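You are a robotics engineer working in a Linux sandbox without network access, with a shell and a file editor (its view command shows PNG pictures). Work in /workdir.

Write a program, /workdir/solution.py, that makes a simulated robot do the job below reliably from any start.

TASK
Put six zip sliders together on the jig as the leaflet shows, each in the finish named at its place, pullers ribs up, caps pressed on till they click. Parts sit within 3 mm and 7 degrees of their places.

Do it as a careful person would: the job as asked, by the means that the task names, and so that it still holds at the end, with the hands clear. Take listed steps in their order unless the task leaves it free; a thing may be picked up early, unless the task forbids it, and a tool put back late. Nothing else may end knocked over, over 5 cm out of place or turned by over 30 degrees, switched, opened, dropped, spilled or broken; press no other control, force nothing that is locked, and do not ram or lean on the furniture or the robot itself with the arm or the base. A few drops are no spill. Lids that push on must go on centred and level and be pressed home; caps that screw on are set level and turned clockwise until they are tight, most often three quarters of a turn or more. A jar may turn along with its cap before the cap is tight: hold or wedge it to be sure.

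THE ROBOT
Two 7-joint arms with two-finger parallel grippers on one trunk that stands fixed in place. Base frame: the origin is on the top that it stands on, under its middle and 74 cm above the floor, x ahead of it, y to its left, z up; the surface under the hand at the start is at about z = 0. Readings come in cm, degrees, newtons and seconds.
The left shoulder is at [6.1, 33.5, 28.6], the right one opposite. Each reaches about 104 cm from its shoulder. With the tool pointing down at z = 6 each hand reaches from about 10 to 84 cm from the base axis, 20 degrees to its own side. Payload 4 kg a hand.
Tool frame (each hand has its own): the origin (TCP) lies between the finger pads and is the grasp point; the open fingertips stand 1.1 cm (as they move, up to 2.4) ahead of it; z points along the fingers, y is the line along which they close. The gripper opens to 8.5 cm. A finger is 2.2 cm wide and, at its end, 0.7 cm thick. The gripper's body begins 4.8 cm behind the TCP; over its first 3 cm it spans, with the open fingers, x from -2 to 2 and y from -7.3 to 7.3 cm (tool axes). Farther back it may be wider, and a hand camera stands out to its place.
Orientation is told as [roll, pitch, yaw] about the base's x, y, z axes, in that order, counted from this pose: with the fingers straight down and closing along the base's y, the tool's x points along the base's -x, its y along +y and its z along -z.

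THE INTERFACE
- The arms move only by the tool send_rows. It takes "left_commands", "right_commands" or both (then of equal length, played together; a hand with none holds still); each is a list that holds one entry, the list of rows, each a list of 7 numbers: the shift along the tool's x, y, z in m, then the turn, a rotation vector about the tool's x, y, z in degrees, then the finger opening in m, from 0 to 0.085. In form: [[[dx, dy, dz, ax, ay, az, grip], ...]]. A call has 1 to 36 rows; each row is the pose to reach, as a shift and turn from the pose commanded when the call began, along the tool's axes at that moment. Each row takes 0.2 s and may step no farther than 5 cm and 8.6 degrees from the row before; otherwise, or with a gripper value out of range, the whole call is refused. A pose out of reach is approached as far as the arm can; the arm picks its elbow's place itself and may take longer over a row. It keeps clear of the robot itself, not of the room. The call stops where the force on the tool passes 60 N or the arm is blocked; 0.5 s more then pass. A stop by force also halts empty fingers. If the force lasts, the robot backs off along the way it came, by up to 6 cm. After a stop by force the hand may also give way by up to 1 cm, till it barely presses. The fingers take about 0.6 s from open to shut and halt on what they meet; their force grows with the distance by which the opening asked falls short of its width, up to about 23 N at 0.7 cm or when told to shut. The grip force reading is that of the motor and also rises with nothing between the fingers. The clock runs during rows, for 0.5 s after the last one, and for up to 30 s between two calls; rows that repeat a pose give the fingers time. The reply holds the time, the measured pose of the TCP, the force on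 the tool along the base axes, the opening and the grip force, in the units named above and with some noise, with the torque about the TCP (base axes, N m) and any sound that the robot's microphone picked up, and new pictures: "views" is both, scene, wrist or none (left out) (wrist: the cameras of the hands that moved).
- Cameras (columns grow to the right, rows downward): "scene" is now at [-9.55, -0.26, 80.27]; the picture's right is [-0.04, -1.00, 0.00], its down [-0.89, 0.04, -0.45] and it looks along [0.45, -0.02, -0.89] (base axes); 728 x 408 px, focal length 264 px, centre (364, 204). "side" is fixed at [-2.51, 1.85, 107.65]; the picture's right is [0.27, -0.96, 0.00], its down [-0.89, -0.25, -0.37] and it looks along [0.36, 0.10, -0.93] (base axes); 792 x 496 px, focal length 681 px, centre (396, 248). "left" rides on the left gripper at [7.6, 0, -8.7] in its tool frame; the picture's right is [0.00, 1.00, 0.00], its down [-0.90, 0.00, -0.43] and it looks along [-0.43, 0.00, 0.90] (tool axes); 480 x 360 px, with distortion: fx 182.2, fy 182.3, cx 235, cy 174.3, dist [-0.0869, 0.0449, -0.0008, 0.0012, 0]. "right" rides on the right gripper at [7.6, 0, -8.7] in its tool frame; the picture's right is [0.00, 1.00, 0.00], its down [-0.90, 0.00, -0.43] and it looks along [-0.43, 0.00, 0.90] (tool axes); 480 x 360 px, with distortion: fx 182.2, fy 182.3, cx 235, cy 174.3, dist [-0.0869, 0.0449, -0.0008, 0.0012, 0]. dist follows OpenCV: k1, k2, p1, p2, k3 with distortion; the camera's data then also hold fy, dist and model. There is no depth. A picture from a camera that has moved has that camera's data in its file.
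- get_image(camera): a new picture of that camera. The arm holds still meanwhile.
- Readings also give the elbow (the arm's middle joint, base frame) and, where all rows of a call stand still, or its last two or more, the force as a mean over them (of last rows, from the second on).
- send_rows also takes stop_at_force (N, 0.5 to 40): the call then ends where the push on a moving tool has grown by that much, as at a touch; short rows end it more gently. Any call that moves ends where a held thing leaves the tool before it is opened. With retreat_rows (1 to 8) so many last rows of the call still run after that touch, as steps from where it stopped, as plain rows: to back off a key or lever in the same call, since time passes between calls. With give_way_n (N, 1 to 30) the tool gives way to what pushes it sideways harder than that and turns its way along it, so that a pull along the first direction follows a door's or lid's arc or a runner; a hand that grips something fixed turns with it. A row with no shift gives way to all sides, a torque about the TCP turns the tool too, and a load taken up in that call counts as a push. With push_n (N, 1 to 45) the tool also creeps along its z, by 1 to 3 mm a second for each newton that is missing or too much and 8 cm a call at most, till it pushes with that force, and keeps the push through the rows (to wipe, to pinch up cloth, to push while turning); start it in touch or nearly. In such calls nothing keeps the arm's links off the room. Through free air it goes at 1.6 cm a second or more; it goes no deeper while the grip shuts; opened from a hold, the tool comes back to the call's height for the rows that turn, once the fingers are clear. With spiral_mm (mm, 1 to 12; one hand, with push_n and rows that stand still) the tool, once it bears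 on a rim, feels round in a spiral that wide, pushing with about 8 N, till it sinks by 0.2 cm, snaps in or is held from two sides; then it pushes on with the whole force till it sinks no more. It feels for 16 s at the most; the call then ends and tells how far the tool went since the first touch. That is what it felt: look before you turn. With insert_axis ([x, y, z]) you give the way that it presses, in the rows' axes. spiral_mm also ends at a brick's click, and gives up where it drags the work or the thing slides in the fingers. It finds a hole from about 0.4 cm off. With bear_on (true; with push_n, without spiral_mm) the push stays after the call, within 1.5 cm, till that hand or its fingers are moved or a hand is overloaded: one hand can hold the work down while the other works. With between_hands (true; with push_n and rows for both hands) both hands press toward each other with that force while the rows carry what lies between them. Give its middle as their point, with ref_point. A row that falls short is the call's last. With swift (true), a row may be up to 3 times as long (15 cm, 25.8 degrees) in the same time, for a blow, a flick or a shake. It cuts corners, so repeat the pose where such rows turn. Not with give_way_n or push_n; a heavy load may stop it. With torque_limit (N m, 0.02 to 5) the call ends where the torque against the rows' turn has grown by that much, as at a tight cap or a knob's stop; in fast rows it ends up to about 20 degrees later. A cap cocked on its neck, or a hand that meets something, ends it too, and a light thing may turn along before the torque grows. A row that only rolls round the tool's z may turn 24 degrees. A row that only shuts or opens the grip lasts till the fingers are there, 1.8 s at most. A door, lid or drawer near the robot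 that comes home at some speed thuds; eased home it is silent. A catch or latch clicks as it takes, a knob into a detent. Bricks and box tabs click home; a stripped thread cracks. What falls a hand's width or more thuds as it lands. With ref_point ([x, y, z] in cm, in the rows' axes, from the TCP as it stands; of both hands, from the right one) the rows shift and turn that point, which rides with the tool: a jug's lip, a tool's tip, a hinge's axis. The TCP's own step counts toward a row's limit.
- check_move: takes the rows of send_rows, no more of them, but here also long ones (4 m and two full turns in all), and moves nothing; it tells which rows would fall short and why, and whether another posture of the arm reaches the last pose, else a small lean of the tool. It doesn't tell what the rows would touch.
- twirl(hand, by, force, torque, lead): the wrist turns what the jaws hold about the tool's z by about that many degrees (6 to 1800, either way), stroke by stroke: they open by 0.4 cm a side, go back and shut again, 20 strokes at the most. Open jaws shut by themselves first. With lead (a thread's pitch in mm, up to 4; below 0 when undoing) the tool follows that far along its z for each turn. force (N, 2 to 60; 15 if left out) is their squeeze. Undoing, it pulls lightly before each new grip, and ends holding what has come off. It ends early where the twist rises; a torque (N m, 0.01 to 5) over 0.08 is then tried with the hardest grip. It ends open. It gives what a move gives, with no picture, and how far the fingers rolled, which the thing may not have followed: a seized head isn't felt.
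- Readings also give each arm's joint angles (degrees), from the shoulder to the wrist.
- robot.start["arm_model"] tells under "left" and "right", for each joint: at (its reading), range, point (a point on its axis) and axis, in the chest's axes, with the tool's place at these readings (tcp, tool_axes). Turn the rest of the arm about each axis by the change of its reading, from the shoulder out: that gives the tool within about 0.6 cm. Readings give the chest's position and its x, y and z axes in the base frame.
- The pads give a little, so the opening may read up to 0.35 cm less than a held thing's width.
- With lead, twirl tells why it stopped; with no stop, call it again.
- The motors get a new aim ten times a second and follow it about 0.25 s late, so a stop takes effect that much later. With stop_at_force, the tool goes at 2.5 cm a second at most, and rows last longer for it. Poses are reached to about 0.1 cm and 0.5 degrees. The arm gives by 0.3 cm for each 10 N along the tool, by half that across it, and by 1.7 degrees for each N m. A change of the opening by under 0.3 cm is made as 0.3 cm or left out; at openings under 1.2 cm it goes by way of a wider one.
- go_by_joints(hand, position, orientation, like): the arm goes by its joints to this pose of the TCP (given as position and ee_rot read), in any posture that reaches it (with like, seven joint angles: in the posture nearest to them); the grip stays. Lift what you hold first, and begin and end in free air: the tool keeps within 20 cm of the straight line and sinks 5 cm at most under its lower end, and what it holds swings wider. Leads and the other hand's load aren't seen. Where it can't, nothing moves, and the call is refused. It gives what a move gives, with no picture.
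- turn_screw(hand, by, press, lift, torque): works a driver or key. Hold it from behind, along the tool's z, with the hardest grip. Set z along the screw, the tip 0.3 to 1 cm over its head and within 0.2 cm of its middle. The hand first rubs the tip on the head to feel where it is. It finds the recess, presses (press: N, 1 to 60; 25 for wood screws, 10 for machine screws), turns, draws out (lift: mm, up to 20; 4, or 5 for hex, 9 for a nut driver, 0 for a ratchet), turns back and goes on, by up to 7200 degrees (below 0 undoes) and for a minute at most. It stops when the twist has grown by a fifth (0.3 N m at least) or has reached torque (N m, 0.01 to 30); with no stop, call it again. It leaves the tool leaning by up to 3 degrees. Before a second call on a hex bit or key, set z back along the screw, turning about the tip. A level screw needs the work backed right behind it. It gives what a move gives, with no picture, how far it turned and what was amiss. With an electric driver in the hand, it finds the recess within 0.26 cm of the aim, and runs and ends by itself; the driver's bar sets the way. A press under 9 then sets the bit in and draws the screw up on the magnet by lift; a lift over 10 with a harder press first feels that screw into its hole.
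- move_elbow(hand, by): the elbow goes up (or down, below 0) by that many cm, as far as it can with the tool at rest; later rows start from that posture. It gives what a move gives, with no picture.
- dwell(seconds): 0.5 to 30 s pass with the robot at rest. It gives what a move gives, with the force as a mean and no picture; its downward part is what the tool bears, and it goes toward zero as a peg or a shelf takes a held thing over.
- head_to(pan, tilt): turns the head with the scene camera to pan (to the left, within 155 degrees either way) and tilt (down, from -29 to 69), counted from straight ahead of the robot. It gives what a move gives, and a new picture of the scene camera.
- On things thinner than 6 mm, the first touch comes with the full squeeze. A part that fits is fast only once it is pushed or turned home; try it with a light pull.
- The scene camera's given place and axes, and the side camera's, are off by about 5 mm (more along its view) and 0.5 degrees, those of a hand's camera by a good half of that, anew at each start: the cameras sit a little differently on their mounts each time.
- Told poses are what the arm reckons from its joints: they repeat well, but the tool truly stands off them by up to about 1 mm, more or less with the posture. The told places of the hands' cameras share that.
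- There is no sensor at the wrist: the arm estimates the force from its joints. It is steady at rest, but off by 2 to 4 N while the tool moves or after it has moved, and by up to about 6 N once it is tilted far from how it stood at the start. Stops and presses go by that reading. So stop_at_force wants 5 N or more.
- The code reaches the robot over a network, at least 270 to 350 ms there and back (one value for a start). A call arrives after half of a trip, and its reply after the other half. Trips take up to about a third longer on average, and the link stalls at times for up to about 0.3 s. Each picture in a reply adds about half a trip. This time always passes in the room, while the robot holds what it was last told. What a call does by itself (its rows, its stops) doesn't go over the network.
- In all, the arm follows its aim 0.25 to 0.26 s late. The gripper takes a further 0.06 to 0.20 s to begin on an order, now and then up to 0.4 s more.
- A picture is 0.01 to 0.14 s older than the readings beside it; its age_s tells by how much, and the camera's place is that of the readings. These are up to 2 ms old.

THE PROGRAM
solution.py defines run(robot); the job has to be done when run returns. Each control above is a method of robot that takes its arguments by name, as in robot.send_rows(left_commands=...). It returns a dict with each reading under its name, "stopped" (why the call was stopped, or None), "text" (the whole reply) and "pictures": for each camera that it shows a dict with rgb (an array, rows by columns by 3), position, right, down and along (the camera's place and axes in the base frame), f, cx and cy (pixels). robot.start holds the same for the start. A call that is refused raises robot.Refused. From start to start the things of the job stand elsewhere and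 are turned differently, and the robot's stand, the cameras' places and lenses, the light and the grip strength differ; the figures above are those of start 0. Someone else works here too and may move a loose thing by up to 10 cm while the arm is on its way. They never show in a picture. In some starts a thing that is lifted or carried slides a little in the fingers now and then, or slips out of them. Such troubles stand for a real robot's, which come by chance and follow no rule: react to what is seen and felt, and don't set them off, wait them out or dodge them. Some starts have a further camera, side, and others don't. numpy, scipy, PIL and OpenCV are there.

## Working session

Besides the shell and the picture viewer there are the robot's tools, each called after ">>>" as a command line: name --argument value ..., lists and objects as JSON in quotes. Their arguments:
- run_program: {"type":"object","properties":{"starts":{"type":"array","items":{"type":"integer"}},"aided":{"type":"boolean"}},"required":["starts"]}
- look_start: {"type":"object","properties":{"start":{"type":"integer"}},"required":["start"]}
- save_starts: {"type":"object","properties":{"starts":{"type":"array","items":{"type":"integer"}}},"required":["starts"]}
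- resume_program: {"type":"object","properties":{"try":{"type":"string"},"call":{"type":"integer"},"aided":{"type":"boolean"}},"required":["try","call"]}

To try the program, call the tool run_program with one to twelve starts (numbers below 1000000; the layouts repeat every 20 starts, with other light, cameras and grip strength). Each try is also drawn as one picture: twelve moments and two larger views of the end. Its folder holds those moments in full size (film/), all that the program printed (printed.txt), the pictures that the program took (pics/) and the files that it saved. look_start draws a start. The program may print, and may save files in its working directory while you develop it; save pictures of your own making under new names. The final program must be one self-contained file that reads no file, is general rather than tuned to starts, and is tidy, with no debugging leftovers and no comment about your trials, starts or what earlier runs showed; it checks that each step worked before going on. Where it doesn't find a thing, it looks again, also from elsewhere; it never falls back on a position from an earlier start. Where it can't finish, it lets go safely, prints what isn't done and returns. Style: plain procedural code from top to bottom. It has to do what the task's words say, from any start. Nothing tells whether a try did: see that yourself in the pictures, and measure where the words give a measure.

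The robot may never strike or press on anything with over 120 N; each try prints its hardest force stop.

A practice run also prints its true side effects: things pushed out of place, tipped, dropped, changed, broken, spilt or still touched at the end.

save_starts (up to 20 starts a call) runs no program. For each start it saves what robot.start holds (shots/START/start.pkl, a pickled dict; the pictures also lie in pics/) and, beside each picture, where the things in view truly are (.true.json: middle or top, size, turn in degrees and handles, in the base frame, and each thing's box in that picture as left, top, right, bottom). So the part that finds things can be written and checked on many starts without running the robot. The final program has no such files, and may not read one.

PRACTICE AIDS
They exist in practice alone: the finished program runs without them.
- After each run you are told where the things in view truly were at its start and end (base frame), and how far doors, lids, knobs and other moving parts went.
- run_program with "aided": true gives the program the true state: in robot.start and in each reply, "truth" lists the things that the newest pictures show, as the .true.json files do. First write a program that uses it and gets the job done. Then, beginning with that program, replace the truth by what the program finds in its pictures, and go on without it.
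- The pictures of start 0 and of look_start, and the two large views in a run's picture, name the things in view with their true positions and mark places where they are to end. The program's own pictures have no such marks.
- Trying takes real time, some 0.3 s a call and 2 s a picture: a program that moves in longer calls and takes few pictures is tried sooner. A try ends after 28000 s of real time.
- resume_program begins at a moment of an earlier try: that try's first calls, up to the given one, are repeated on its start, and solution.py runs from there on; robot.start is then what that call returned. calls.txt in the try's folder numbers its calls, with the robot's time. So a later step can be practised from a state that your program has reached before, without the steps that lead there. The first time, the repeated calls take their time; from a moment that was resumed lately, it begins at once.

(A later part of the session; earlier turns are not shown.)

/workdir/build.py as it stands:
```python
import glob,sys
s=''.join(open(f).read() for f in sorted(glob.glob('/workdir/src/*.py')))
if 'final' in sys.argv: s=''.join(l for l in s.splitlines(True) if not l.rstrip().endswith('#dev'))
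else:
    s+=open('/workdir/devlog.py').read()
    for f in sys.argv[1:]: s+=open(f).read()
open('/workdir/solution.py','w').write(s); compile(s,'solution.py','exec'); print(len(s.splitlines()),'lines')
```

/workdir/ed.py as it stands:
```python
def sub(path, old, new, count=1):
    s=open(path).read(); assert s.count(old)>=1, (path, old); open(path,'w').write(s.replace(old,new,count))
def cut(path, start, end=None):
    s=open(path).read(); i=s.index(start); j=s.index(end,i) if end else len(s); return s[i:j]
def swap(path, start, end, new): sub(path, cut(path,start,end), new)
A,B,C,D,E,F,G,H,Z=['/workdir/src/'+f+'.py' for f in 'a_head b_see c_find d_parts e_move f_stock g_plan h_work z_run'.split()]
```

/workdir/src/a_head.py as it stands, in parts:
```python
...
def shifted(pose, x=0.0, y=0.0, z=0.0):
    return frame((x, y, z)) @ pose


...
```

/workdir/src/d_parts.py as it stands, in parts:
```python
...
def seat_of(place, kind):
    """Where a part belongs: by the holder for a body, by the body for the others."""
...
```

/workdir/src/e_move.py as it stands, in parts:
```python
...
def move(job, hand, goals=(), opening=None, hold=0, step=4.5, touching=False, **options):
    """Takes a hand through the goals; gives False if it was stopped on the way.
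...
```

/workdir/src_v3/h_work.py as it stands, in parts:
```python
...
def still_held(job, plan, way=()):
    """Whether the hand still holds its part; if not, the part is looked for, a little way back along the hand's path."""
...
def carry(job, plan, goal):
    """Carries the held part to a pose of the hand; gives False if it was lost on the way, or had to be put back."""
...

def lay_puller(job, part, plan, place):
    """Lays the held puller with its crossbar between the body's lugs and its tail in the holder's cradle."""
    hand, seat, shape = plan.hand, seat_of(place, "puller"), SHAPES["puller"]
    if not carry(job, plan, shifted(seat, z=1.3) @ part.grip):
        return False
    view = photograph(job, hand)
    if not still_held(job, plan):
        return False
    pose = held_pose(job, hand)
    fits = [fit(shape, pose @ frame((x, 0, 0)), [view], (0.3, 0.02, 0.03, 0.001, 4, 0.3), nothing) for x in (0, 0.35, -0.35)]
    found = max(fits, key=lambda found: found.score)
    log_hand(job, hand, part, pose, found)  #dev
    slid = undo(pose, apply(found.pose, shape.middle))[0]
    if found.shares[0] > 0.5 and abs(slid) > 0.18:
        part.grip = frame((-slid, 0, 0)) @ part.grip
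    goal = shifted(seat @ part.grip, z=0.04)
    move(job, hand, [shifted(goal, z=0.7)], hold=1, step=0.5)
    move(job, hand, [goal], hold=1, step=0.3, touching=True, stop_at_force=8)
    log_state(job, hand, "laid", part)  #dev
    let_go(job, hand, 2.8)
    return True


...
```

```bash
cd /workdir && python - <<'EOF'
from ed import *
swap(H,'def lay_puller','    goal = shifted(seat @ part.grip, z=0.04)','''def lay_puller(job, part, plan, place):
    """Lays the held puller with its crossbar between the body's lugs and its tail in the holder's cradle."""
    hand, seat = plan.hand, seat_of(place, "puller")
    if not carry(job, plan, shifted(seat, z=1.3) @ part.grip):
        return False
''')
sub(H,'''    move(job, hand, [shifted(goal, z=0.7)], hold=1, step=0.5)
    move(job, hand, [goal], hold=1, step=0.3,''','''    move(job, hand, [shifted(goal, z=0.7)], hold=1, step=0.5)
    if not still_held(job, plan):
        return False
    move(job, hand, [goal], hold=1, step=0.3,''')
EOF
python build.py; pkill sleep; (for i in $(seq 1 45); do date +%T; free -m | sed -n 2p; sleep 60; done > v/mon.txt 2>&1 &)
```

```text
1700 lines
```

>>> run_program --starts '[61,62,64,71,72,75,76,77,78,79]' --aided true

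```text
start 61: the program ran to its end; ended at 1841 s after 677 calls; force stops 0; side effects: none; picture: runs/025_start61/film.png
truly, at the start (base frame, cm): gold slider body middle [18.6, 29.1, 1.7], turned 82.0 degrees; gold slider puller middle [39.5, 6.2, 1.9], turned -93.0 degrees; black slider body middle [29.0, 37.6, 0.8], turned -144.0 degrees; black slider puller middle [39.5, -14.6, 1.9], turned -92.0 degrees; silver slider body middle [22.3, 22.4, 1.7], turned -179.0 degrees; silver slider puller middle [39.5, 11.6, 1.9], turned -88.0 degrees; black slider body middle [38.4, 32.2, 1.5], turned 118.0 degrees; black slider puller middle [39.5, 1.1, 1.9], turned -89.0 degrees; silver slider body middle [26.6, 22.7, 1.7], turned 177.0 degrees; silver slider puller middle [39.5, -9.2, 1.9], turned -87.0 degrees; gold slider body middle [31.8, 28.5, 1.7], turned -105.0 degrees; gold slider puller middle [39.5, -4.1, 1.9], turned -91.0 degrees; gold slider cap middle [37.0, -24.1, 1.3], turned -83.0 degrees; black slider cap middle [15.0, -34.5, 0.4], turned -23.0 degrees; silver slider cap middle [30.1, -32.0, 1.3], turned 73.0 degrees; black slider cap middle [29.5, -24.1, 1.3], turned -79.0 degrees
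truly, at the end (base frame, cm): gold slider body middle [26.0, -15.4, 2.7], turned -90.0 degrees; gold slider puller middle [28.6, 12.6, 3.2], turned -90.0 degrees; black slider body middle [25.9, 6.9, 2.7], turned -89.0 degrees; black slider puller middle [28.6, -4.2, 3.2], turned -89.0 degrees; silver slider body middle [26.0, 1.4, 2.7], turned -91.0 degrees; silver slider puller middle [28.6, -9.8, 3.2], turned -91.0 degrees; black slider body middle [25.9, -4.3, 2.7], turned -89.0 degrees; black slider puller middle [28.6, 6.9, 3.2], turned -90.0 degrees; silver slider body middle [26.0, -9.9, 2.7], turned -90.0 degrees; silver slider puller middle [28.6, 1.4, 3.2], turned -91.0 degrees; gold slider body middle [25.9, 12.5, 2.7], turned -91.0 degrees; gold slider puller middle [36.6, 9.8, 1.0], turned -8.0 degrees; gold slider cap middle [37.0, -24.1, 1.3], turned -83.0 degrees; black slider cap middle [25.7, -4.3, 3.4], turned 91.0 degrees; silver slider cap middle [25.8, -9.9, 3.4], turned -90.0 degrees; black slider cap middle [25.7, 6.9, 3.4], turned -87.0 degrees
y-52 t0]
PLAN t1635 c590 3 black cap [12.73, -35.36, 0.4] y128 t0 right w1.0 o2.6 cost 25.7 lean 35 stop [22.17, -4.2, 2.43] y173 t5
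  check 0.09 [0.7]
  shut c595 [13.87, -36.53, 2.72] F [-0.7, -0.4, 0.8] w 0.96 
  put down c599 [23.63, -4.24, 4.95] F [0.3, 0.9, 1.2] w 0.96 
  again p287 [22.2, -4.2] black cap [22.2, -4.17, 2.3] y177 t0 flat s3.4 tr2.2 [0.78, 0.72, 0.67] [0.1, -0.7] T[b [0.0, -0.03, 0.0] y-2 t0]
PLAN t1674 c604 3 black cap [22.2, -4.17, 2.3] y177 t0 right w0.9 o2.5 cost 1.7 lean 0 FIT
  holder [-0.04  0.01 -0.  ] [0.46 0.5  0.49]
  seat p290 body [0.0, -0.03, 0.0] [-0.0, -0.0, 0.6] s4.8 [0.79, 0.44, 0.71] T[b [0.02, -0.11, 0.0] y0 t0]
  seat p290 puller [-0.02, 0.0, -0.0] [0.3, 1.3, -0.4] s9.6 [0.72, 0.53, 0.59] T[b [0.01, -0.04, 0.06] y0 t0]
  check 0.06 [0.81]
  shut c611 [22.19, -4.2, 4.54] F [0.1, 0.6, 0.2] w 0.91 
  set (0, 0) 0.54 c618 [25.77, -4.16, 6.18] F [-0.9, -3.5, 12.8] w 0.91 
  set (0.2, 0) 0.55 c622 [26.03, -4.14, 6.19] F [0.2, -1.9, 12.8] w 0.91 
  set (-0.2, 0) 0.60 c626 [25.53, -4.18, 6.24] F [-2.0, -2.2, 12.8] w 0.91 
  set (0, 0.15) 0.56 c630 [25.66, -4.03, 6.2] F [-1.5, -1.8, 12.5] w 0.91 
  set (0, -0.15) 0.14 c634 [25.75, -4.29, 5.78] F [-0.7, 0.5, 3.8] w 0.91 
  press 0.30: 0.12 c639 [25.74, -4.14, 6.33] F [-0.8, -0.9, 11.7] w 0.0 
  press 0.70: 0.02 c640 [25.77, -4.16, 6.23] F [-1.6, -2.2, 19.1] w 0.0 SNAP
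PLAN t1747 c641 4 silver cap [30.17, -31.95, 1.3] y-16 t0 right w0.9 o2.5 cost 11.5 lean 10 stop [22.2, -9.8, 2.34] y0 t0
  check 0.04 [0.7]
  shut c645 [30.62, -32.0, 3.66] F [-0.6, 1.4, 0.5] w 0.91 
  !! call 647 right [22.53, -9.79, 5.91] aim [22.6, -9.8, 5.6] stopped in row 18 (right hand): the held thing left the tool; the comm []
lost silver cap [22.2, -13.0, 3.6]
  examine p298 [20.8, -14.2] silver cap [22.17, -14.13, 2.3] y-179 t0 flat s4.1 tr2.2 [0.59, 0.66, 0.53] [0.1, 0.3] T[s [0.03, -0.07, 0.0] y-180 t0]
PLAN t1785 c655 4 silver cap [22.17, -14.13, 2.3] y-179 t0 left w0.9 o2.5 cost 2.5 lean 0 FIT
  check 0.14 [0.61]
  shut c661 [22.25, -14.13, 4.51] F [-0.4, 0.1, 0.3] w 0.91 
  set (0, 0) 0.42 c668 [25.7, -9.8, 6.03] F [0.5, -0.4, 7.8] w 0.91 
  press 0.30: 0.12 c673 [25.82, -9.73, 6.33] F [-1.4, 1.3, 10.9] w 0.0 
  press 0.70: 0.01 c674 [25.84, -9.76, 6.22] F [-2.2, 3.5, 15.5] w 0.0 SNAP
END t 1832.9 calls 675 pictures 300 cpu 131 MB 349
  by joints left [24.6, 20.7, 57.2, 106.9, -19.3, 62.7, 19.9]
Not done: the gold puller at place 6 from the left.
Not done: the gold cap at place 6 from the left.

start 62: the program ran to its end; ended at 1247 s after 487 calls; force stops 0; side effects: none; picture: runs/025_start62/film.png
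truly, at the start (base frame, cm): gold slider body middle [25.2, 18.6, 1.7], turned -144.0 degrees; gold slider puller middle [44.5, 1.2, 1.9], turned -93.0 degrees; black slider body middle [35.2, 22.2, 1.7], turned 145.0 degrees; black slider puller middle [44.5, -19.6, 1.9], turned -92.0 degrees; silver slider body middle [46.0, 25.2, 1.7], turned 35.0 degrees; silver slider puller middle [44.5, 6.6, 1.9], turned -88.0 degrees; black slider body middle [46.2, 18.1, 1.7], turned 68.0 degrees; black slider puller middle [44.5, -3.8, 1.9], turned -89.0 degrees; silver slider body middle [23.2, 27.7, 0.8], turned -100.0 degrees; silver slider puller middle [44.5, -14.1, 1.9], turned -87.0 degrees; gold slider body middle [38.3, 31.9, 0.8], turned 143.0 degrees; gold slider puller middle [44.5, -9.1, 1.9], turned -91.0 degrees; gold slider cap middle [42.0, -29.1, 1.3], turned -83.0 degrees; black slider cap middle [24.1, -39.0, 1.3], turned -153.0 degrees; silver slider cap middle [37.9, -38.4, 1.3], turned -22.0 degrees; black slider cap middle [32.4, -32.2, 1.3], turned 52.0 degrees
truly, at the end (base frame, cm): gold slider body middle [31.0, 7.5, 2.7], turned -90.0 degrees; gold slider puller middle [33.7, 7.5, 3.2], turned -90.0 degrees; black slider body middle [31.0, 1.9, 2.7], turned -90.0 degrees; black slider puller middle [33.7, -9.2, 3.2], turned -91.0 degrees; silver slider body middle [31.1, -3.7, 2.7], turned -90.0 degrees; silver slider puller middle [33.6, -14.9, 3.2], turned -90.0 degrees; black slider body middle [31.0, -9.3, 2.7], turned -91.0 degrees; black slider puller middle [33.7, 1.9, 3.2], turned -90.0 degrees; silver slider body middle [31.0, -14.9, 2.7], turned -88.0 degrees; silver slider puller middle [33.7, -3.7, 3.2], turned -91.0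 degrees; gold slider body middle [31.0, -20.5, 2.7], turned -90.0 degrees; gold slider puller middle [33.7, -20.4, 3.2], turned -90.0 degrees; gold slider cap middle [30.8, 7.5, 3.4], turned -89.0 degrees; black slider cap middle [30.8, -9.3, 3.4], turned 90.0 degrees; silver slider cap middle [30.8, -3.7, 3.4], turned -91.0 degrees; black slider cap middle [30.8, 1.9, 3.4], turned -90.0 degrees
3] T[s [-0.02, 0.03, 0.06] y0 t0]
  check 0.08 [0.58]
  shut c386 [37.99, -38.43, 3.48] F [-1.2, 0.1, -0.1] w 0.93 
  set (0, 0) 0.44 c394 [30.8, -3.63, 6.0] F [-3.5, -2.5, 8.6] w 0.93 
  press 0.30: 0.09 c399 [30.83, -3.64, 6.3] F [-2.7, -1.5, 9.7] w 0.0 
  press 0.70: -0.04 c400 [30.78, -3.63, 6.17] F [-4.2, -3.4, 19.0] w 0.0 SNAP
PLAN t1048 c401 3 black cap [24.17, -38.98, 1.31] y118 t0 right w2.1 o3.7 cost 13.7 lean 20 stop [27.18, -6.5, 2.34] y-180 t0
  check 0.04 [0.67]
  shut c405 [24.68, -38.8, 3.61] F [-1.6, -0.9, 0.2] w 2.08 
  put down c409 [27.19, -5.94, 4.71] F [-0.8, 0.3, 0.6] w 2.08 
  again p161 [27.2, -6.5] black cap [27.19, -6.49, 2.31] y179 t0 flat s2.8 tr1.8 [0.65, 0.64, 0.62] [0.1, -0.9] T[b [0.01, -0.01, -0.01] y0 t0]
PLAN t1079 c414 3 black cap [27.19, -6.49, 2.31] y179 t0 right w0.9 o2.5 cost 2.1 lean 0 FIT
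  check 0.05 [0.75]
  shut c418 [27.23, -6.54, 4.52] F [-0.7, -1.1, 1.5] w 0.93 
  set (0, 0) 0.46 c425 [30.89, -9.33, 6.07] F [-1.1, -1.3, 11.6] w 0.93 
  press 0.30: 0.10 c430 [30.94, -9.35, 6.31] F [-4.5, -0.5, 10.9] w 0.0 
  press 0.70: -0.01 c431 [30.9, -9.36, 6.2] F [-5.5, -2.9, 20.3] w 0.0 SNAP
PLAN t1119 c432 4 silver cap [27.03, -29.06, 1.29] y-8 t0 left w0.9 o2.5 cost 3.1 lean 0 FIT
  by joints right [24.7, 21.3, 58.0, 107.1, -20.1, 62.9, 21.0]
  check 0.06 [0.69]
  shut c439 [27.03, -29.07, 3.5] F [0.3, 1.4, 0.7] w 0.93 
  set (0, 0) 0.10 c445 [30.78, -14.95, 5.71] F [-0.5, 0.3, 2.2] w 0.93 
  press 0.30: 0.15 c450 [30.8, -15.03, 6.36] F [-1.0, 1.4, 7.3] w 0.0 
  press 0.70: 0.01 c451 [30.79, -15.01, 6.22] F [-1.8, 2.8, 13.3] w 0.0 SNAP
PLAN t1162 c452 5 gold cap [43.63, -38.1, 1.31] y160 t0 right w0.9 o2.5 cost 6.6 lean 0 stop [27.2, -17.7, 2.34] y-180 t0
  check 0.08 [0.68]
  shut c457 [43.71, -38.15, 3.48] F [-3.0, 0.5, 1.1] w 0.93 
  put down c460 [27.23, -17.77, 4.57] F [-0.4, 1.7, 1.7] w 0.93 
  again p167 [27.1, -17.8] gold cap [27.1, -17.78, 2.31] y-180 t0 flat s2.6 tr1.4 [0.72, 0.55, 0.62] [1.7, -0.4] 
PLAN t1194 c465 5 gold cap [27.1, -17.78, 2.31] y-180 t0 left w0.9 o2.5 cost 2.7 lean 0 FIT
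  check 0.07 [0.76]
  shut c471 [27.06, -17.82, 4.52] F [0.5, 0.3, -0.1] w 0.93 
  set (0, 0) 0.10 c478 [30.83, -20.43, 5.71] F [0.4, -0.3, 2.1] w 0.93 
  press 0.30: 0.13 c483 [30.85, -20.53, 6.34] F [-0.8, 0.5, 6.3] w 0.0 
  press 0.70: 0.10 c484 [30.87, -20.57, 6.31] F [-1.8, 2.1, 12.7] w 0.0 
  press 0.95: 0.03 c485 [30.88, -20.56, 6.24] F [-2.0, 3.8, 14.3] w 0.0 SNAP
END t 1242.3 calls 486 pictures 169 cpu 60 MB 338

start 64: the program ran to its end; ended at 2529 s after 1101 calls; force stops 0; side effects: none; picture: runs/025_start64/film.png
truly, at the start (base frame, cm): gold slider body middle [47.6, 20.4, 1.7], turned 35.0 degrees; gold slider puller middle [44.5, 1.2, 1.9], turned -93.0 degrees; black slider body middle [25.9, 23.7, 1.7], turned -9.0 degrees; black slider puller middle [44.5, -19.6, 1.9], turned -92.0 degrees; silver slider body middle [46.7, 25.1, 1.7], turned 95.0 degrees; silver slider puller middle [44.5, 6.6, 1.9], turned -88.0 degrees; black slider body middle [41.2, 19.3, 1.7], turned 12.0 degrees; black slider puller middle [44.5, -3.8, 1.9], turned -89.0 degrees; silver slider body middle [28.9, 16.4, 1.7], turned -27.0 degrees; silver slider puller middle [44.5, -14.1, 1.9], turned -87.0 degrees; gold slider body middle [36.8, 32.6, 0.8], turned -67.0 degrees; gold slider puller middle [44.5, -9.1, 1.9], turned -91.0 degrees; gold slider cap middle [45.1, -31.8, 1.3], turned -110.0 degrees; black slider cap middle [23.7, -33.6, 1.3], turned -14.0 degrees; silver slider cap middle [38.4, -35.6, 1.3], turned -145.0 degrees; black slider cap middle [34.5, -29.1, 1.3], turned -79.0 degrees
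truly, at the end (base frame, cm): gold slider body middle [31.1, -20.6, 2.7], turned -88.0 degrees; gold slider puller middle [33.7, 7.4, 3.2], turned -90.0 degrees; black slider body middle [31.1, -9.4, 2.7], turned -90.0 degrees; black slider puller middle [33.8, -9.4, 3.2], turned -90.0 degrees; silver slider body middle [31.1, -14.9, 2.7], turned -90.0 degrees; silver slider puller middle [33.7, -3.8, 3.2], turned -90.0 degrees; black slider body middle [31.1, 1.9, 2.7], turned -90.0 degrees; black slider puller middle [33.7, 1.9, 3.2], turned -91.0 degrees; silver slider body middle [31.1, -3.7, 2.7], turned -90.0 degrees; silver slider puller middle [33.7, -15.0, 3.2], turned -90.0 degrees; gold slider body middle [31.1, 7.4, 2.7], turned -91.0 degrees; gold slider puller middle [33.7, -20.6, 3.2], turned -90.0 degrees; gold slider cap middle [27.3, -20.6, 2.3], turned -90.0 degrees; black slider cap middle [30.9, -9.4, 3.4], turned -90.0 degrees; silver slider cap middle [30.8, -3.7, 3.4], turned 90.0 degrees; black slider cap middle [30.8, 1.9, 3.4], turned -90.0 degrees
017 [31.3, -20.58, 6.28] F [-2.1, 5.9, 9.4] w 0.91 
  set (-0.42, 0) 0.54 c1021 [30.4, -20.65, 6.25] F [-1.5, 5.9, 8.8] w 0.91 
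  put down c1024 [27.24, -20.71, 4.72] F [-0.7, 1.3, 1.7] w 0.91 
  again p291 [27.2, -20.7] gold cap [27.28, -20.8, 2.3] y0 t180 LEAN s3.0 tr1.7 [0.73, 0.49, 0.57] [1.9, -0.7] T[g [0.02, 0.1, 0.0] y-179 t180]
PLAN t2371 c1029 5 gold cap [27.28, -20.8, 2.3] y0 t180 left w0.9 o2.5 cost 45.4 lean 0 stop [27.18, -20.56, 2.79] y0 t150
  check 0.11 [0.58]
  shut c1033 [27.26, -20.78, 4.61] F [1.0, 2.3, 0.4] w 0.91 
  put down c1036 [28.26, -20.53, 4.77] F [1.0, 2.1, 1.7] w 0.91 
  again p295 [27.1, -20.5] gold cap [26.83, -20.56, 2.3] y174 t180 LEAN s2.8 tr1.5 [0.57, 0.52, 0.56] [1.9, -0.8] T[g [0.07, 0.06, -0.0] y-180 t180]
PLAN t2402 c1041 5 gold cap [26.83, -20.56, 2.3] y174 t180 left w0.9 o2.5 cost 46.7 lean 0 stop [27.18, -20.56, 2.79] y0 t150
  check 0.29 [0.65]
  shut c1046 [26.84, -20.55, 4.54] F [0.2, 0.6, 0.3] w 0.91 
  put down c1050 [28.22, -20.57, 4.68] F [1.0, 1.7, 1.3] w 0.91 
  again p299 [27.1, -20.6] gold cap [26.58, -20.65, 2.3] y0 t0 flat s2.9 tr1.6 [0.68, 0.49, 0.51] [1.8, -0.7] T[g [0.12, 0.05, -0.0] y0 t180]
PLAN t2443 c1055 5 gold cap [26.58, -20.65, 2.3] y0 t0 left w0.9 o2.5 cost 0.6 lean 0 FIT
  holder [ 0.03 -0.04 -0.  ] [0.36 0.28 0.34]
  seat p302 body [-0.05, -0.05, 0.0] [-0.0, -0.0, -0.5] s4.9 [0.69, 0.77, 0.55] T[g [0.09, 0.04, -0.0] y3 t0]
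  seat p302 puller [0.03, -0.03, 0.0] [-0.2, 2.3, -0.5] s9.0 [0.72, 0.72, 0.49] T[g [0.03, 0.04, 0.06] y1 t0]
  check 0.12 [0.58]
  shut c1062 [26.59, -20.66, 4.55] F [1.0, 3.2, 1.9] w 0.91 
  set (0, 0) 0.55 c1068 [30.83, -20.65, 6.2] F [-2.7, 5.0, 9.0] w 0.91 
  set (0.2, 0) 0.54 c1072 [30.93, -20.68, 6.19] F [-2.8, 5.5, 9.5] w 0.91 
  set (-0.2, 0) 0.54 c1076 [30.61, -20.63, 6.19] F [-2.4, 5.4, 9.0] w 0.91 
  set (0, 0.15) 0.54 c1080 [30.83, -20.53, 6.19] F [-1.2, 3.5, 8.9] w 0.91 
  set (0, -0.15) 0.53 c1084 [30.78, -20.91, 6.18] F [-2.8, 3.1, 9.4] w 0.91 
  set (0.42, 0) 0.55 c1088 [31.23, -20.64, 6.2] F [-2.7, 2.4, 9.9] w 0.91 
  set (-0.42, 0) 0.53 c1092 [30.41, -20.71, 6.18] F [-0.9, 2.9, 9.0] w 0.91 
  put down c1095 [27.19, -20.63, 4.6] F [-0.5, 0.2, 1.1] w 0.91 
  again p306 [27.2, -20.6] gold cap [27.28, -20.68, 2.31] y174 t180 LEAN s2.9 tr1.6 [0.6, 0.59, 0.55] [1.9, -0.7] T[g [0.02, 0.08, -0.01] y0 t180]
END t 2522.6 calls 1100 pictures 307 cpu 130 MB 403
Not done: the gold puller at place 6 from the left.
Not done: the gold cap at place 6 from the left.

start 71: the program ran to its end; ended at 1188 s after 464 calls; force stops 0; side effects: none; picture: runs/025_start71/film.png
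truly, at the start (base frame, cm): gold slider body middle [21.4, 1.9, 1.7], turned -2.0 degrees; gold slider puller middle [44.5, 6.2, 1.9], turned -93.0 degrees; black slider body middle [33.6, 30.9, 1.7], turned 87.0 degrees; black slider puller middle [44.5, -14.6, 1.9], turned -92.0 degrees; silver slider body middle [23.0, 23.1, 1.7], turned -77.0 degrees; silver slider puller middle [44.5, 11.6, 1.9], turned -88.0 degrees; black slider body middle [49.5, 32.6, 1.3], turned -71.0 degrees; black slider puller middle [44.5, 1.2, 1.9], turned -89.0 degrees; silver slider body middle [22.9, 19.1, 1.7], turned 93.0 degrees; silver slider puller middle [44.5, -9.1, 1.9], turned -87.0 degrees; gold slider body middle [35.9, 37.9, 0.8], turned -41.0 degrees; gold slider puller middle [44.5, -4.1, 1.9], turned -91.0 degrees; gold slider cap middle [41.5, -25.2, 1.3], turned 34.0 degrees; black slider cap middle [24.3, -28.5, 1.3], turned 39.0 degrees; silver slider cap middle [34.9, -32.1, 1.3], turned 8.0 degrees; black slider cap middle [34.5, -24.1, 1.3], turned -79.0 degrees
truly, at the end (base frame, cm): gold slider body middle [31.1, -15.5, 2.7], turned -90.0 degrees; gold slider puller middle [33.8, 12.6, 3.2], turned -90.0 degrees; black slider body middle [31.1, 6.9, 2.7], turned -90.0 degrees; black slider puller middle [33.5, -4.3, 3.2], turned -89.0 degrees; silver slider body middle [31.1, 1.4, 2.7], turned -90.0 degrees; silver slider puller middle [33.7, 1.4, 3.2], turned -90.0 degrees; black slider body middle [30.9, -4.3, 2.7], turned -89.0 degrees; black slider puller middle [33.7, 7.0, 3.2], turned -91.0 degrees; silver slider body middle [31.0, -9.9, 2.7], turned -90.0 degrees; silver slider puller middle [33.6, -9.8, 3.2], turned -90.0 degrees;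 gold slider body middle [31.0, 12.5, 2.7], turned -90.0 degrees; gold slider puller middle [33.7, -15.5, 3.2], turned -90.0 degrees; gold slider cap middle [30.8, 12.5, 3.4], turned -91.0 degrees; black slider cap middle [30.7, -4.3, 3.4], turned -88.0 degrees; silver slider cap middle [30.7, -9.9, 3.4], turned -90.0 degrees; black slider cap middle [30.8, 6.9, 3.4], turned -90.0 degrees
T
  check 0.11 [0.59]
  shut c374 [27.02, -24.13, 3.54] F [-0.1, -0.6, -2.2] w 0.92 
  set (0, 0) 0.46 c380 [30.86, 1.4, 6.09] F [-0.2, 1.5, 8.3] w 0.92 
  press 0.30: 0.12 c385 [30.99, 1.42, 6.33] F [-0.2, 2.5, 9.3] w 0.0 
  press 0.70: 0.01 c386 [30.97, 1.44, 6.22] F [-1.0, 2.3, 14.0] w 0.0 SNAP
PLAN t1011 c387 3 black cap [24.34, -28.52, 1.3] y130 t0 left w0.9 o2.5 cost 3.8 lean 0 FIT
  check 0.1 [0.72]
  shut c391 [24.35, -28.5, 3.51] F [-0.5, -0.7, -1.2] w 0.92 
  set (0, 0) 0.09 c398 [30.87, -4.16, 5.7] F [0.5, -2.4, -1.5] w 0.92 
  press 0.30: 0.09 c403 [30.92, -4.18, 6.3] F [1.4, 0.4, 6.4] w 0.0 
  press 0.70: -0.01 c404 [30.96, -4.17, 6.2] F [0.0, 3.0, 13.5] w 0.0 SNAP
PLAN t1047 c405 4 silver cap [34.92, -32.11, 1.3] y97 t0 right w0.9 o2.5 cost 0.9 lean 0 FIT
  holder [ 0.   -0.08  0.  ] [0.25 0.37 0.49]
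  seat p155 body [-0.05, -0.05, 0.0] [-0.0, -0.0, -0.7] s4.5 [0.83, 0.51, 0.68] T[s [0.03, 0.01, 0.0] y0 t0]
  seat p155 puller [-0.04, 0.02, -0.0] [-1.7, 1.6, -0.9] s11.0 [0.77, 0.61, 0.63] T[s [-0.06, 0.05, 0.06] y0 t0]
  check 0.06 [0.54]
  shut c414 [34.91, -32.16, 3.53] F [-0.5, 1.1, 2.5] w 0.92 
  set (0, 0) 0.07 c421 [30.76, -9.93, 5.7] F [0.4, -1.1, 1.3] w 0.92 
  press 0.30: 0.11 c426 [30.9, -9.83, 6.32] F [-0.4, 0.1, 13.1] w 0.0 
  press 0.70: -0.02 c427 [30.89, -9.84, 6.19] F [-0.6, -1.0, 21.5] w 0.0 SNAP
PLAN t1102 c428 5 gold cap [39.11, -35.78, 0.4] y13 t0 right w2.1 o3.7 cost 13.1 lean 0 stop [27.29, -12.59, 2.34] y150 t0
  check 0.13 [0.75]
  shut c432 [39.31, -36.39, 2.63] F [2.4, 0.4, 0.7] w 2.12 
  put down c436 [27.64, -12.11, 4.5] F [1.4, 0.4, 2.3] w 2.12 
  again p160 [27.3, -12.7] gold cap [27.3, -12.62, 2.31] y148 t0 flat s3.4 tr1.9 [0.67, 0.78, 0.77] [1.4, -0.3] 
PLAN t1135 c441 5 gold cap [27.3, -12.62, 2.31] y148 t0 right w0.9 o2.0 cost 1.9 lean 0 FIT
  holder [ 0.   -0.11 -0.  ] [0.41 0.56 0.35]
  seat p163 body [-0.07, 0.01, 0.0] [0.0, -0.0, -1.0] s5.9 [0.78, 0.86, 0.61] T[g [0.02, -0.02, 0.0] y0 t0]
  seat p163 puller [-0.0, 0.02, -0.0] [-0.6, 1.7, -0.5] s10.1 [0.75, 0.62, 0.72] T[g [-0.01, 0.05, 0.06] y0 t0]
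  check 0.07 [0.75]
  shut c448 [27.26, -12.65, 4.54] F [1.7, 0.1, 1.4] w 0.92 
  set (0, 0) 0.11 c455 [30.87, -15.52, 5.74] F [0.6, 0.4, 6.4] w 0.92 
  press 0.30: 0.13 c460 [30.92, -15.44, 6.34] F [0.5, -0.2, 15.7] w 0.0 
  press 0.70: -0.01 c461 [30.91, -15.42, 6.2] F [-0.8, -1.3, 25.3] w 0.0 SNAP
END t 1181.8 calls 462 pictures 165 cpu 71 MB 332
  by joints right [26.2, 22.0, 60.5, 107.5, -21.3, 63.1, 22.4]

start 72: the program ran to its end; ended at 2139 s after 807 calls; force stops 0; side effects: none; picture: runs/025_start72/film.png
truly, at the start (base frame, cm): gold slider body middle [19.7, 5.1, 1.4], turned -125.0 degrees; gold slider puller middle [44.5, 11.2, 1.9], turned -93.0 degrees; black slider body middle [29.3, 41.9, 0.8], turned 116.0 degrees; black slider puller middle [44.5, -9.6, 1.9], turned -92.0 degrees; silver slider body middle [46.3, 30.1, 1.7], turned 10.0 degrees; silver slider puller middle [44.5, 16.6, 1.9], turned -88.0 degrees; black slider body middle [27.4, 26.0, 1.7], turned 117.0 degrees; black slider puller middle [44.5, 6.1, 1.9], turned -89.0 degrees; silver slider body middle [19.7, 12.3, 0.8], turned -171.0 degrees; silver slider puller middle [44.5, -4.2, 1.9], turned -87.0 degrees; gold slider body middle [35.0, 42.4, 0.8], turned 115.0 degrees; gold slider puller middle [44.5, 0.9, 1.9], turned -91.0 degrees; gold slider cap middle [40.8, -20.7, 1.3], turned -156.0 degrees; black slider cap middle [30.0, -26.8, 1.3], turned -153.0 degrees; silver slider cap middle [34.7, -30.6, 0.4], turned -6.0 degrees; black slider cap middle [35.9, -21.5, 1.3], turned -65.0 degrees
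truly, at the end (base frame, cm): gold slider body middle [27.2, -11.1, 2.7], turned 92.0 degrees; gold slider puller middle [33.8, 17.5, 3.2], turned -91.0 degrees; black slider body middle [31.0, 0.7, 2.7], turned -90.0 degrees; black slider puller middle [33.7, 0.7, 3.2], turned -91.0 degrees; silver slider body middle [31.1, 6.3, 2.7], turned -90.0 degrees; silver slider puller middle [33.7, 6.3, 3.2], turned -89.0 degrees; black slider body middle [31.0, 11.9, 2.7], turned -91.0 degrees; black slider puller middle [33.7, 11.9, 3.2], turned -90.0 degrees; silver slider body middle [31.1, -4.9, 2.7], turned -90.0 degrees; silver slider puller middle [33.7, -4.9, 3.2], turned -90.0 degrees; gold slider body middle [31.1, 17.5, 2.7], turned -91.0 degrees; gold slider puller middle [44.5, 0.9, 1.9], turned -91.0 degrees; gold slider cap middle [30.8, 17.5, 3.4], turned 89.0 degrees; black slider cap middle [30.8, 0.7, 3.4], turned 90.0 degrees; silver slider cap middle [30.8, -4.9, 3.4], turned -90.0 degrees; black slider cap middle [30.8, 11.9, 3.4], turned -91.0 degrees
, 6.27, 5.73] F [-2.0, -0.4, 4.3] w 0.92 
  press 0.30: 0.12 c739 [30.86, 6.3, 6.33] F [-3.0, -1.6, 10.2] w 0.0 
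  press 0.70: 0.03 c740 [30.86, 6.3, 6.24] F [-4.3, -4.5, 17.9] w 0.0 SNAP
PLAN t1981 c741 3 black cap [30.08, -26.83, 1.29] y117 t0 right w0.9 o2.5 cost 2.9 lean 0 FIT
  holder [0.06 0.   0.  ] [0.4  0.59 0.47]
  seat p278 body [0.01, 0.06, 0.0] [-0.0, 0.0, -0.8] s5.0 [0.6, 0.69, 0.67] T[b [-0.07, 0.02, -0.0] y-1 t0]
  seat p278 puller [0.06, 0.03, 0.0] [-0.6, 0.9, -0.2] s7.6 [0.64, 0.61, 0.5] T[b [-0.06, 0.04, 0.06] y-1 t0]
  check 0.01 [0.02]
  again p282 [30.1, -26.8] None
lost black cap [30.1, -26.8, 1.3]
  examine p288 [37.3, -26.6] black cap [36.55, -25.81, 1.3] y127 t0 flat s3.0 tr2.0 [0.75, 0.64, 0.71] [0.0, -1.0] T[b [-0.05, 0.01, 0.0] y-52 t0]
PLAN t2021 c754 3 black cap [36.55, -25.81, 1.3] y127 t0 right w0.9 o2.5 cost 1.6 lean 0 FIT
  check 0.08 [0.81]
  shut c758 [36.56, -25.83, 3.43] F [-0.5, -0.1, 2.7] w 0.92 
  set (0, 0) 0.44 c765 [30.78, 0.69, 5.97] F [-2.5, -1.9, 11.2] w 0.92 
  press 0.30: 0.15 c770 [30.82, 0.69, 6.36] F [-1.8, -1.6, 11.9] w 0.0 
  press 0.70: -0.00 c771 [30.8, 0.65, 6.21] F [-3.3, -2.8, 19.1] w 0.0 SNAP
PLAN t2060 c772 4 silver cap [34.78, -30.67, 0.37] y83 t0 right w0.9 o2.5 cost 11.0 lean 0 stop [27.14, -4.98, 2.34] y-0 t0
  check 0.06 [0.73]
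  shut c776 [34.66, -31.54, 2.67] F [-1.8, -0.5, 2.3] w 0.92 
  put down c780 [26.26, -4.95, 4.59] F [-2.2, -0.6, 3.4] w 0.92 
  again p293 [27.2, -5.0] silver cap [27.14, -5.03, 2.31] y-1 t0 flat s3.8 tr2.1 [0.76, 0.62, 0.62] [0.0, 0.3] T[s [-0.04, 0.03, -0.01] y0 t0]
PLAN t2091 c785 4 silver cap [27.14, -5.03, 2.31] y-1 t0 right w0.9 o2.5 cost 0.3 lean 0 FIT
  holder [0.06 0.04 0.  ] [0.54 0.73 0.61]
  seat p296 body [0.0, 0.03, 0.0] [-0.0, -0.0, 0.8] s5.1 [0.45, 0.64, 0.8] T[s [0.05, 0.02, -0.0] y0 t0]
  seat p296 puller [0.08, -0.05, 0.0] [-0.6, 0.3, 0.2] s9.6 [0.74, 0.68, 0.64] T[s [-0.06, 0.09, 0.06] y0 t0]
  check 0.05 [0.71]
  shut c792 [27.13, -4.93, 4.47] F [-0.9, 0.8, 2.3] w 0.92 
  set (0, 0) 0.14 c798 [30.83, -4.94, 5.7] F [-3.3, -0.6, 5.5] w 0.92 
  press 0.30: 0.13 c803 [30.82, -4.92, 6.34] F [-2.9, -1.1, 13.2] w 0.0 
  press 0.70: 0.01 c804 [30.8, -4.9, 6.22] F [-4.6, -1.2, 21.4] w 0.0 SNAP
END t 2132.3 calls 805 pictures 298 cpu 219 MB 405
  by joints right [23.2, 20.5, 55.5, 107.2, -18.9, 62.3, 19.8]
Not done: the gold body at place 6 from the left.
Not done: the gold puller at place 6 from the left.
Not done: the gold cap at place 6 from the left.

start 75: the program ran to its end; ended at 1338 s after 515 calls; force stops 0; side effects: none; picture: runs/025_start75/film.png
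truly, at the start (base frame, cm): gold slider body middle [47.4, 16.5, 1.7], turned 79.0 degrees; gold slider puller middle [44.5, 1.2, 1.9], turned -93.0 degrees; black slider body middle [32.4, 23.0, 1.7], turned -20.0 degrees; black slider puller middle [44.5, -19.6, 1.9], turned -92.0 degrees; silver slider body middle [50.0, 23.5, 1.7], turned -91.0 degrees; silver slider puller middle [44.5, 6.6, 1.9], turned -88.0 degrees; black slider body middle [25.3, 13.9, 1.7], turned 106.0 degrees; black slider puller middle [44.5, -3.9, 1.9], turned -89.0 degrees; silver slider body middle [19.6, 12.3, 1.3], turned 20.0 degrees; silver slider puller middle [44.5, -14.2, 1.9], turned -87.0 degrees; gold slider body middle [39.4, 31.3, 0.8], turned -176.0 degrees; gold slider puller middle [44.5, -9.1, 1.9], turned -91.0 degrees; gold slider cap middle [38.9, -31.3, 1.3], turned -133.0 degrees; black slider cap middle [20.7, -34.0, 1.0], turned -130.0 degrees; silver slider cap middle [35.9, -36.5, 1.3], turned 112.0 degrees; black slider cap middle [34.8, -30.3, 1.3], turned -44.0 degrees
truly, at the end (base frame, cm): gold slider body middle [31.0, -20.5, 2.7], turned -90.0 degrees; gold slider puller middle [33.7, -20.5, 3.2], turned -90.0 degrees; black slider body middle [31.0, 1.9, 2.7], turned -89.0 degrees; black slider puller middle [33.6, -9.3, 3.2], turned -90.0 degrees; silver slider body middle [31.0, -3.7, 2.7], turned -90.0 degrees; silver slider puller middle [33.7, -3.7, 3.2], turned -90.0 degrees; black slider body middle [31.0, -9.3, 2.7], turned -89.0 degrees; black slider puller middle [33.7, 1.9, 3.2], turned -90.0 degrees; silver slider body middle [31.0, -14.9, 2.7], turned -90.0 degrees; silver slider puller middle [33.7, -14.8, 3.2], turned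 -90.0 degrees; gold slider body middle [31.0, 7.5, 2.7], turned -90.0 degrees; gold slider puller middle [33.7, 7.5, 3.2], turned -91.0 degrees; gold slider cap middle [30.7, -20.5, 3.4], turned 90.0 degrees; black slider cap middle [30.8, -9.3, 3.4], turned -89.0 degrees; silver slider cap middle [30.8, -3.7, 3.4], turned 90.0 degrees; black slider cap middle [30.8, 1.9, 3.4], turned -89.0 degrees
  check 0.13 [0.54]
  shut c432 [28.1, -26.48, 3.54] F [-0.2, 0.4, -0.1] w 0.92 
  !! call 434 left [27.81, -22.84, 6.58] aim [27.3, -14.9, 5.8] stopped in row 9 (left hand): the held thing left the tool; the comman []
lost silver cap [27.9, -24.1, 4.3]
  examine p169 [29.5, -27.3] silver cap [29.23, -26.46, 1.31] y122 t180 LEAN s2.8 tr1.5 [0.31, 0.69, 0.44] [0.0, 0.1] 
PLAN t1159 c443 4 silver cap [29.23, -26.46, 1.31] y122 t180 left w2.1 o3.2 cost 43.8 lean 10 stop [27.14, -17.68, 2.48] y180 t115
  check 0.14 [0.41]
  shut c449 [28.41, -27.0, 3.5] F [0.9, 1.3, 0.6] w 2.08 
  put down c453 [27.12, -16.11, 4.36] F [-1.9, -1.1, 0.9] w 2.08 
  again p173 [27.1, -17.7] silver cap [27.23, -17.23, 2.32] y-0 t90 LEAN s4.6 tr2.3 [0.67, 0.58, 0.59] [0.0, 0.4] 
PLAN t1204 c459 4 silver cap [27.23, -17.23, 2.32] y-0 t90 left w2.1 o3.2 cost 20.0 lean 0 stop [27.14, -17.68, 2.94] y-0 t25
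  check 0.05 [0.53]
  shut c463 [27.24, -17.84, 4.4] F [0.0, 0.3, -0.7] w 2.08 
  put down c466 [27.12, -16.13, 4.3] F [-0.6, -1.8, -0.4] w 2.08 
  elbow left [27.2, 55.2, -56.5, 89.3, 49.6, 63.5, 4.4]
  !! call 471 left [33.33, -10.12, 8.51] aim [33.4, -10.1, 8.5] None ['left hand out of reach, approached as far as the arm can: row 1']
  elbow now [45.0, 43.1, -20.4, 90.0, 17.6, 50.2, 28.4]
  again p177 [27.1, -17.8] silver cap [27.19, -17.42, 2.3] y180 t0 flat s3.6 tr2.0 [0.64, 0.6, 0.53] [0.0, 0.4] 
PLAN t1239 c473 4 silver cap [27.19, -17.42, 2.3] y180 t0 left w0.9 o2.5 cost 1.7 lean 0 FIT
  check 0.06 [0.68]
  shut c477 [27.22, -17.42, 4.5] F [-0.1, 1.4, -1.7] w 0.92 
  set (0, 0) 0.12 c484 [30.79, -14.91, 5.72] F [1.3, 0.6, 2.7] w 0.92 
  press 0.30: 0.16 c489 [30.87, -15.01, 6.37] F [-0.3, 2.5, 5.6] w 0.0 
  press 0.70: 0.02 c490 [30.86, -15.01, 6.23] F [-1.0, 4.7, 11.4] w 0.0 SNAP
PLAN t1279 c491 5 gold cap [38.75, -31.33, 1.29] y140 t0 right w0.9 o2.5 cost 2.5 lean 0 FIT
  holder [ 0.02 -0.06 -0.  ] [0.41 0.4  0.34]
  seat p181 body [-0.03, 0.0, -0.0] [0.0, -0.0, 0.1] s5.6 [0.68, 0.85, 0.6] T[g [0.12, 0.04, 0.0] y0 t0]
  seat p181 puller [0.04, -0.01, 0.0] [-0.3, 2.8, 0.3] s11.7 [0.76, 0.76, 0.63] T[g [0.04, 0.06, 0.06] y0 t0]
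  check 0.18 [0.82]
  shut c500 [38.82, -31.33, 3.54] F [1.2, -0.2, -0.5] w 0.92 
  set (0, 0) 0.11 c507 [30.74, -20.55, 5.76] F [1.8, -0.7, 1.1] w 0.92 
  press 0.30: 0.12 c512 [30.76, -20.57, 6.33] F [0.9, -1.3, 11.5] w 0.0 
  press 0.70: 0.00 c513 [30.74, -20.54, 6.21] F [-0.5, -2.5, 20.8] w 0.0 SNAP
END t 1335.1 calls 514 pictures 183 cpu 66 MB 334

start 76: the program ran to its end; ended at 2506 s after 1023 calls; force stops 0; side effects: none; picture: runs/025_start76/film.png
truly, at the start (base frame, cm): gold slider body middle [46.9, 36.0, 1.7], turned 81.0 degrees; gold slider puller middle [44.5, 11.2, 1.9], turned -93.0 degrees; black slider body middle [25.7, 40.8, 0.8], turned 7.0 degrees; black slider puller middle [44.5, -9.6, 1.9], turned -92.0 degrees; silver slider body middle [26.1, 24.8, 1.7], turned -58.0 degrees; silver slider puller middle [44.5, 16.6, 1.9], turned -88.0 degrees; black slider body middle [19.6, 22.3, 1.4], turned 71.0 degrees; black slider puller middle [44.5, 6.1, 1.9], turned -89.0 degrees; silver slider body middle [43.1, 26.4, 1.7], turned 11.0 degrees; silver slider puller middle [44.5, -4.2, 1.9], turned -87.0 degrees; gold slider body middle [34.8, 34.3, 1.7], turned 80.0 degrees; gold slider puller middle [44.5, 0.9, 1.9], turned -91.0 degrees; gold slider cap middle [44.8, -21.3, 1.3], turned 111.0 degrees; black slider cap middle [26.5, -32.7, 0.4], turned 39.0 degrees; silver slider cap middle [34.9, -28.3, 1.3], turned 53.0 degrees; black slider cap middle [34.5, -19.1, 1.3], turned -79.0 degrees
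truly, at the end (base frame, cm): gold slider body middle [31.1, -10.4, 2.7], turned -90.0 degrees; gold slider puller middle [33.8, -10.3, 3.2], turned -92.0 degrees; black slider body middle [31.1, 0.8, 2.7], turned -90.0 degrees; black slider puller middle [33.7, 0.8, 3.2], turned -90.0 degrees; silver slider body middle [31.1, 6.3, 2.7], turned -90.0 degrees; silver slider puller middle [33.8, 6.4, 3.2], turned -89.0 degrees; black slider body middle [31.1, 11.9, 2.7], turned -89.0 degrees; black slider puller middle [33.8, 12.0, 3.2], turned -89.0 degrees; silver slider body middle [31.0, -4.8, 2.7], turned -91.0 degrees; silver slider puller middle [33.5, -4.8, 3.2], turned -92.0 degrees; gold slider body middle [31.1, 17.6, 2.7], turned -91.0 degrees; gold slider puller middle [33.7, 17.6, 3.2], turned -90.0 degrees; gold slider cap middle [30.8, 17.6, 3.4], turned -91.0 degrees; black slider cap middle [30.8, 0.8, 3.4], turned 91.0 degrees; silver slider cap middle [30.8, -4.8, 3.4], turned -91.0 degrees; black slider cap middle [30.8, 11.9, 3.4], turned -89.0 degrees
1.67 
  again p298 [44.6, 16.6] gold puller [44.55, 16.64, 1.89] y-0 t0 flat s8.9 tr2.1 [0.6, 0.73, 0.65] [1.5, -0.3] T[g [0.15, -0.04, 0.01] y0 t0]
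PLAN t2304 c951 5 gold puller [44.55, 16.64, 1.89] y-0 t0 left w1.7 o3.3 cost 6.9 lean 15 FIT
  holder [0.12 0.1  0.  ] [0.42 0.4  0.59]
  seat p301 body [0.0, -0.05, 0.0] [0.0, -0.0, 0.1] s8.2 [0.69, 0.72, 0.77] T[g [0.01, -0.05, 0.0] y0 t0]
  check 0.07 [0.71]
  shut c958 [44.44, 16.57, 4.23] F [0.5, 0.8, -1.1] w 1.67 
  laid c963 [33.6, -10.39, 5.54] F [0.8, -2.0, -0.5] w 1.67 
  seat p305 puller [0.08, 0.08, -0.0] [-0.4, 1.4, -3.0] s9.3 [0.69, 0.71, 0.62] T[g [0.0, -0.06, 0.06] y-2 t0]
  holder [0.12 0.13 0.  ] [0.34 0.35 0.43]
  seat p305 body [-0.0, -0.08, 0.0] [0.0, -0.0, -1.5] s5.6 [0.74, 0.51, 0.74] T[g [0.01, -0.04, 0.0] y0 t0]
PLAN t2348 c968 5 gold cap [27.01, -10.35, 2.32] y-0 t180 right w0.9 o2.5 cost 47.2 lean 0 stop [27.12, -10.41, 2.79] y-180 t150
  check 0.2 [0.64]
  shut c974 [27.01, -10.4, 4.57] F [-0.1, -1.6, 1.7] w 0.91 
  put down c978 [28.2, -10.4, 4.7] F [0.3, -1.6, 0.1] w 0.91 
  again p309 [27.1, -10.4] gold cap [26.75, -10.47, 2.31] y-1 t180 LEAN s3.2 tr1.8 [0.77, 0.58, 0.6] [1.6, -0.6] 
PLAN t2393 c983 5 gold cap [26.75, -10.47, 2.31] y-1 t180 right w0.9 o2.5 cost 45.0 lean 0 stop [27.12, -10.41, 2.79] y0 t150
  check 0.19 [0.61]
  shut c987 [26.82, -10.42, 4.53] F [-1.2, -2.2, 0.3] w 0.91 
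  put down c990 [28.16, -10.42, 4.67] F [-0.2, -0.9, 1.5] w 0.91 
  again p313 [27.0, -10.4] gold cap [26.53, -10.43, 2.31] y174 t180 LEAN s3.4 tr1.9 [0.59, 0.62, 0.62] [1.7, -0.7] 
PLAN t2426 c996 5 gold cap [26.53, -10.43, 2.31] y174 t180 right w2.1 o2.7 cost 45.4 lean 10 stop [27.11, -7.61, 2.51] y-180 t140
  check 0.1 [0.64]
  shut c1000 [26.44, -11.1, 4.63] F [0.6, -1.5, 1.6] w 2.17 
  put down c1003 [27.05, -6.65, 4.72] F [-0.7, -1.4, 2.5] w 2.13 
  again p317 [27.1, -7.6] gold cap [27.15, -8.08, 2.3] y2 t180 LEAN s2.7 tr1.5 [0.76, 0.5, 0.51] [1.8, -0.6] 
PLAN t2460 c1008 5 gold cap [27.15, -8.08, 2.3] y2 t180 left w2.1 o3.2 cost 42.6 lean 0 stop [27.11, -7.61, 2.49] y0 t150
  by joints right [26.7, 22.7, 61.8, 107.1, -22.3, 63.7, 23.4]
  check 0.15 [0.69]
  shut c1014 [27.15, -7.47, 4.58] F [-3.0, 0.5, -1.1] w 2.13 
  put down c1017 [27.11, -8.21, 4.73] F [0.0, 0.8, -0.3] w 2.13 
  again p321 [27.1, -7.6] gold cap [27.27, -7.24, 2.3] y174 t0 flat s2.6 tr1.5 [0.41, 0.68, 0.56] [1.7, -0.6] 
END t 2500.8 calls 1022 pictures 322 cpu 151 MB 402
Not done: the gold cap at place 6 from the left.

start 77: the program ran to its end; ended at 1239 s after 492 calls; force stops 0; side effects: none; picture: runs/025_start77/film.png
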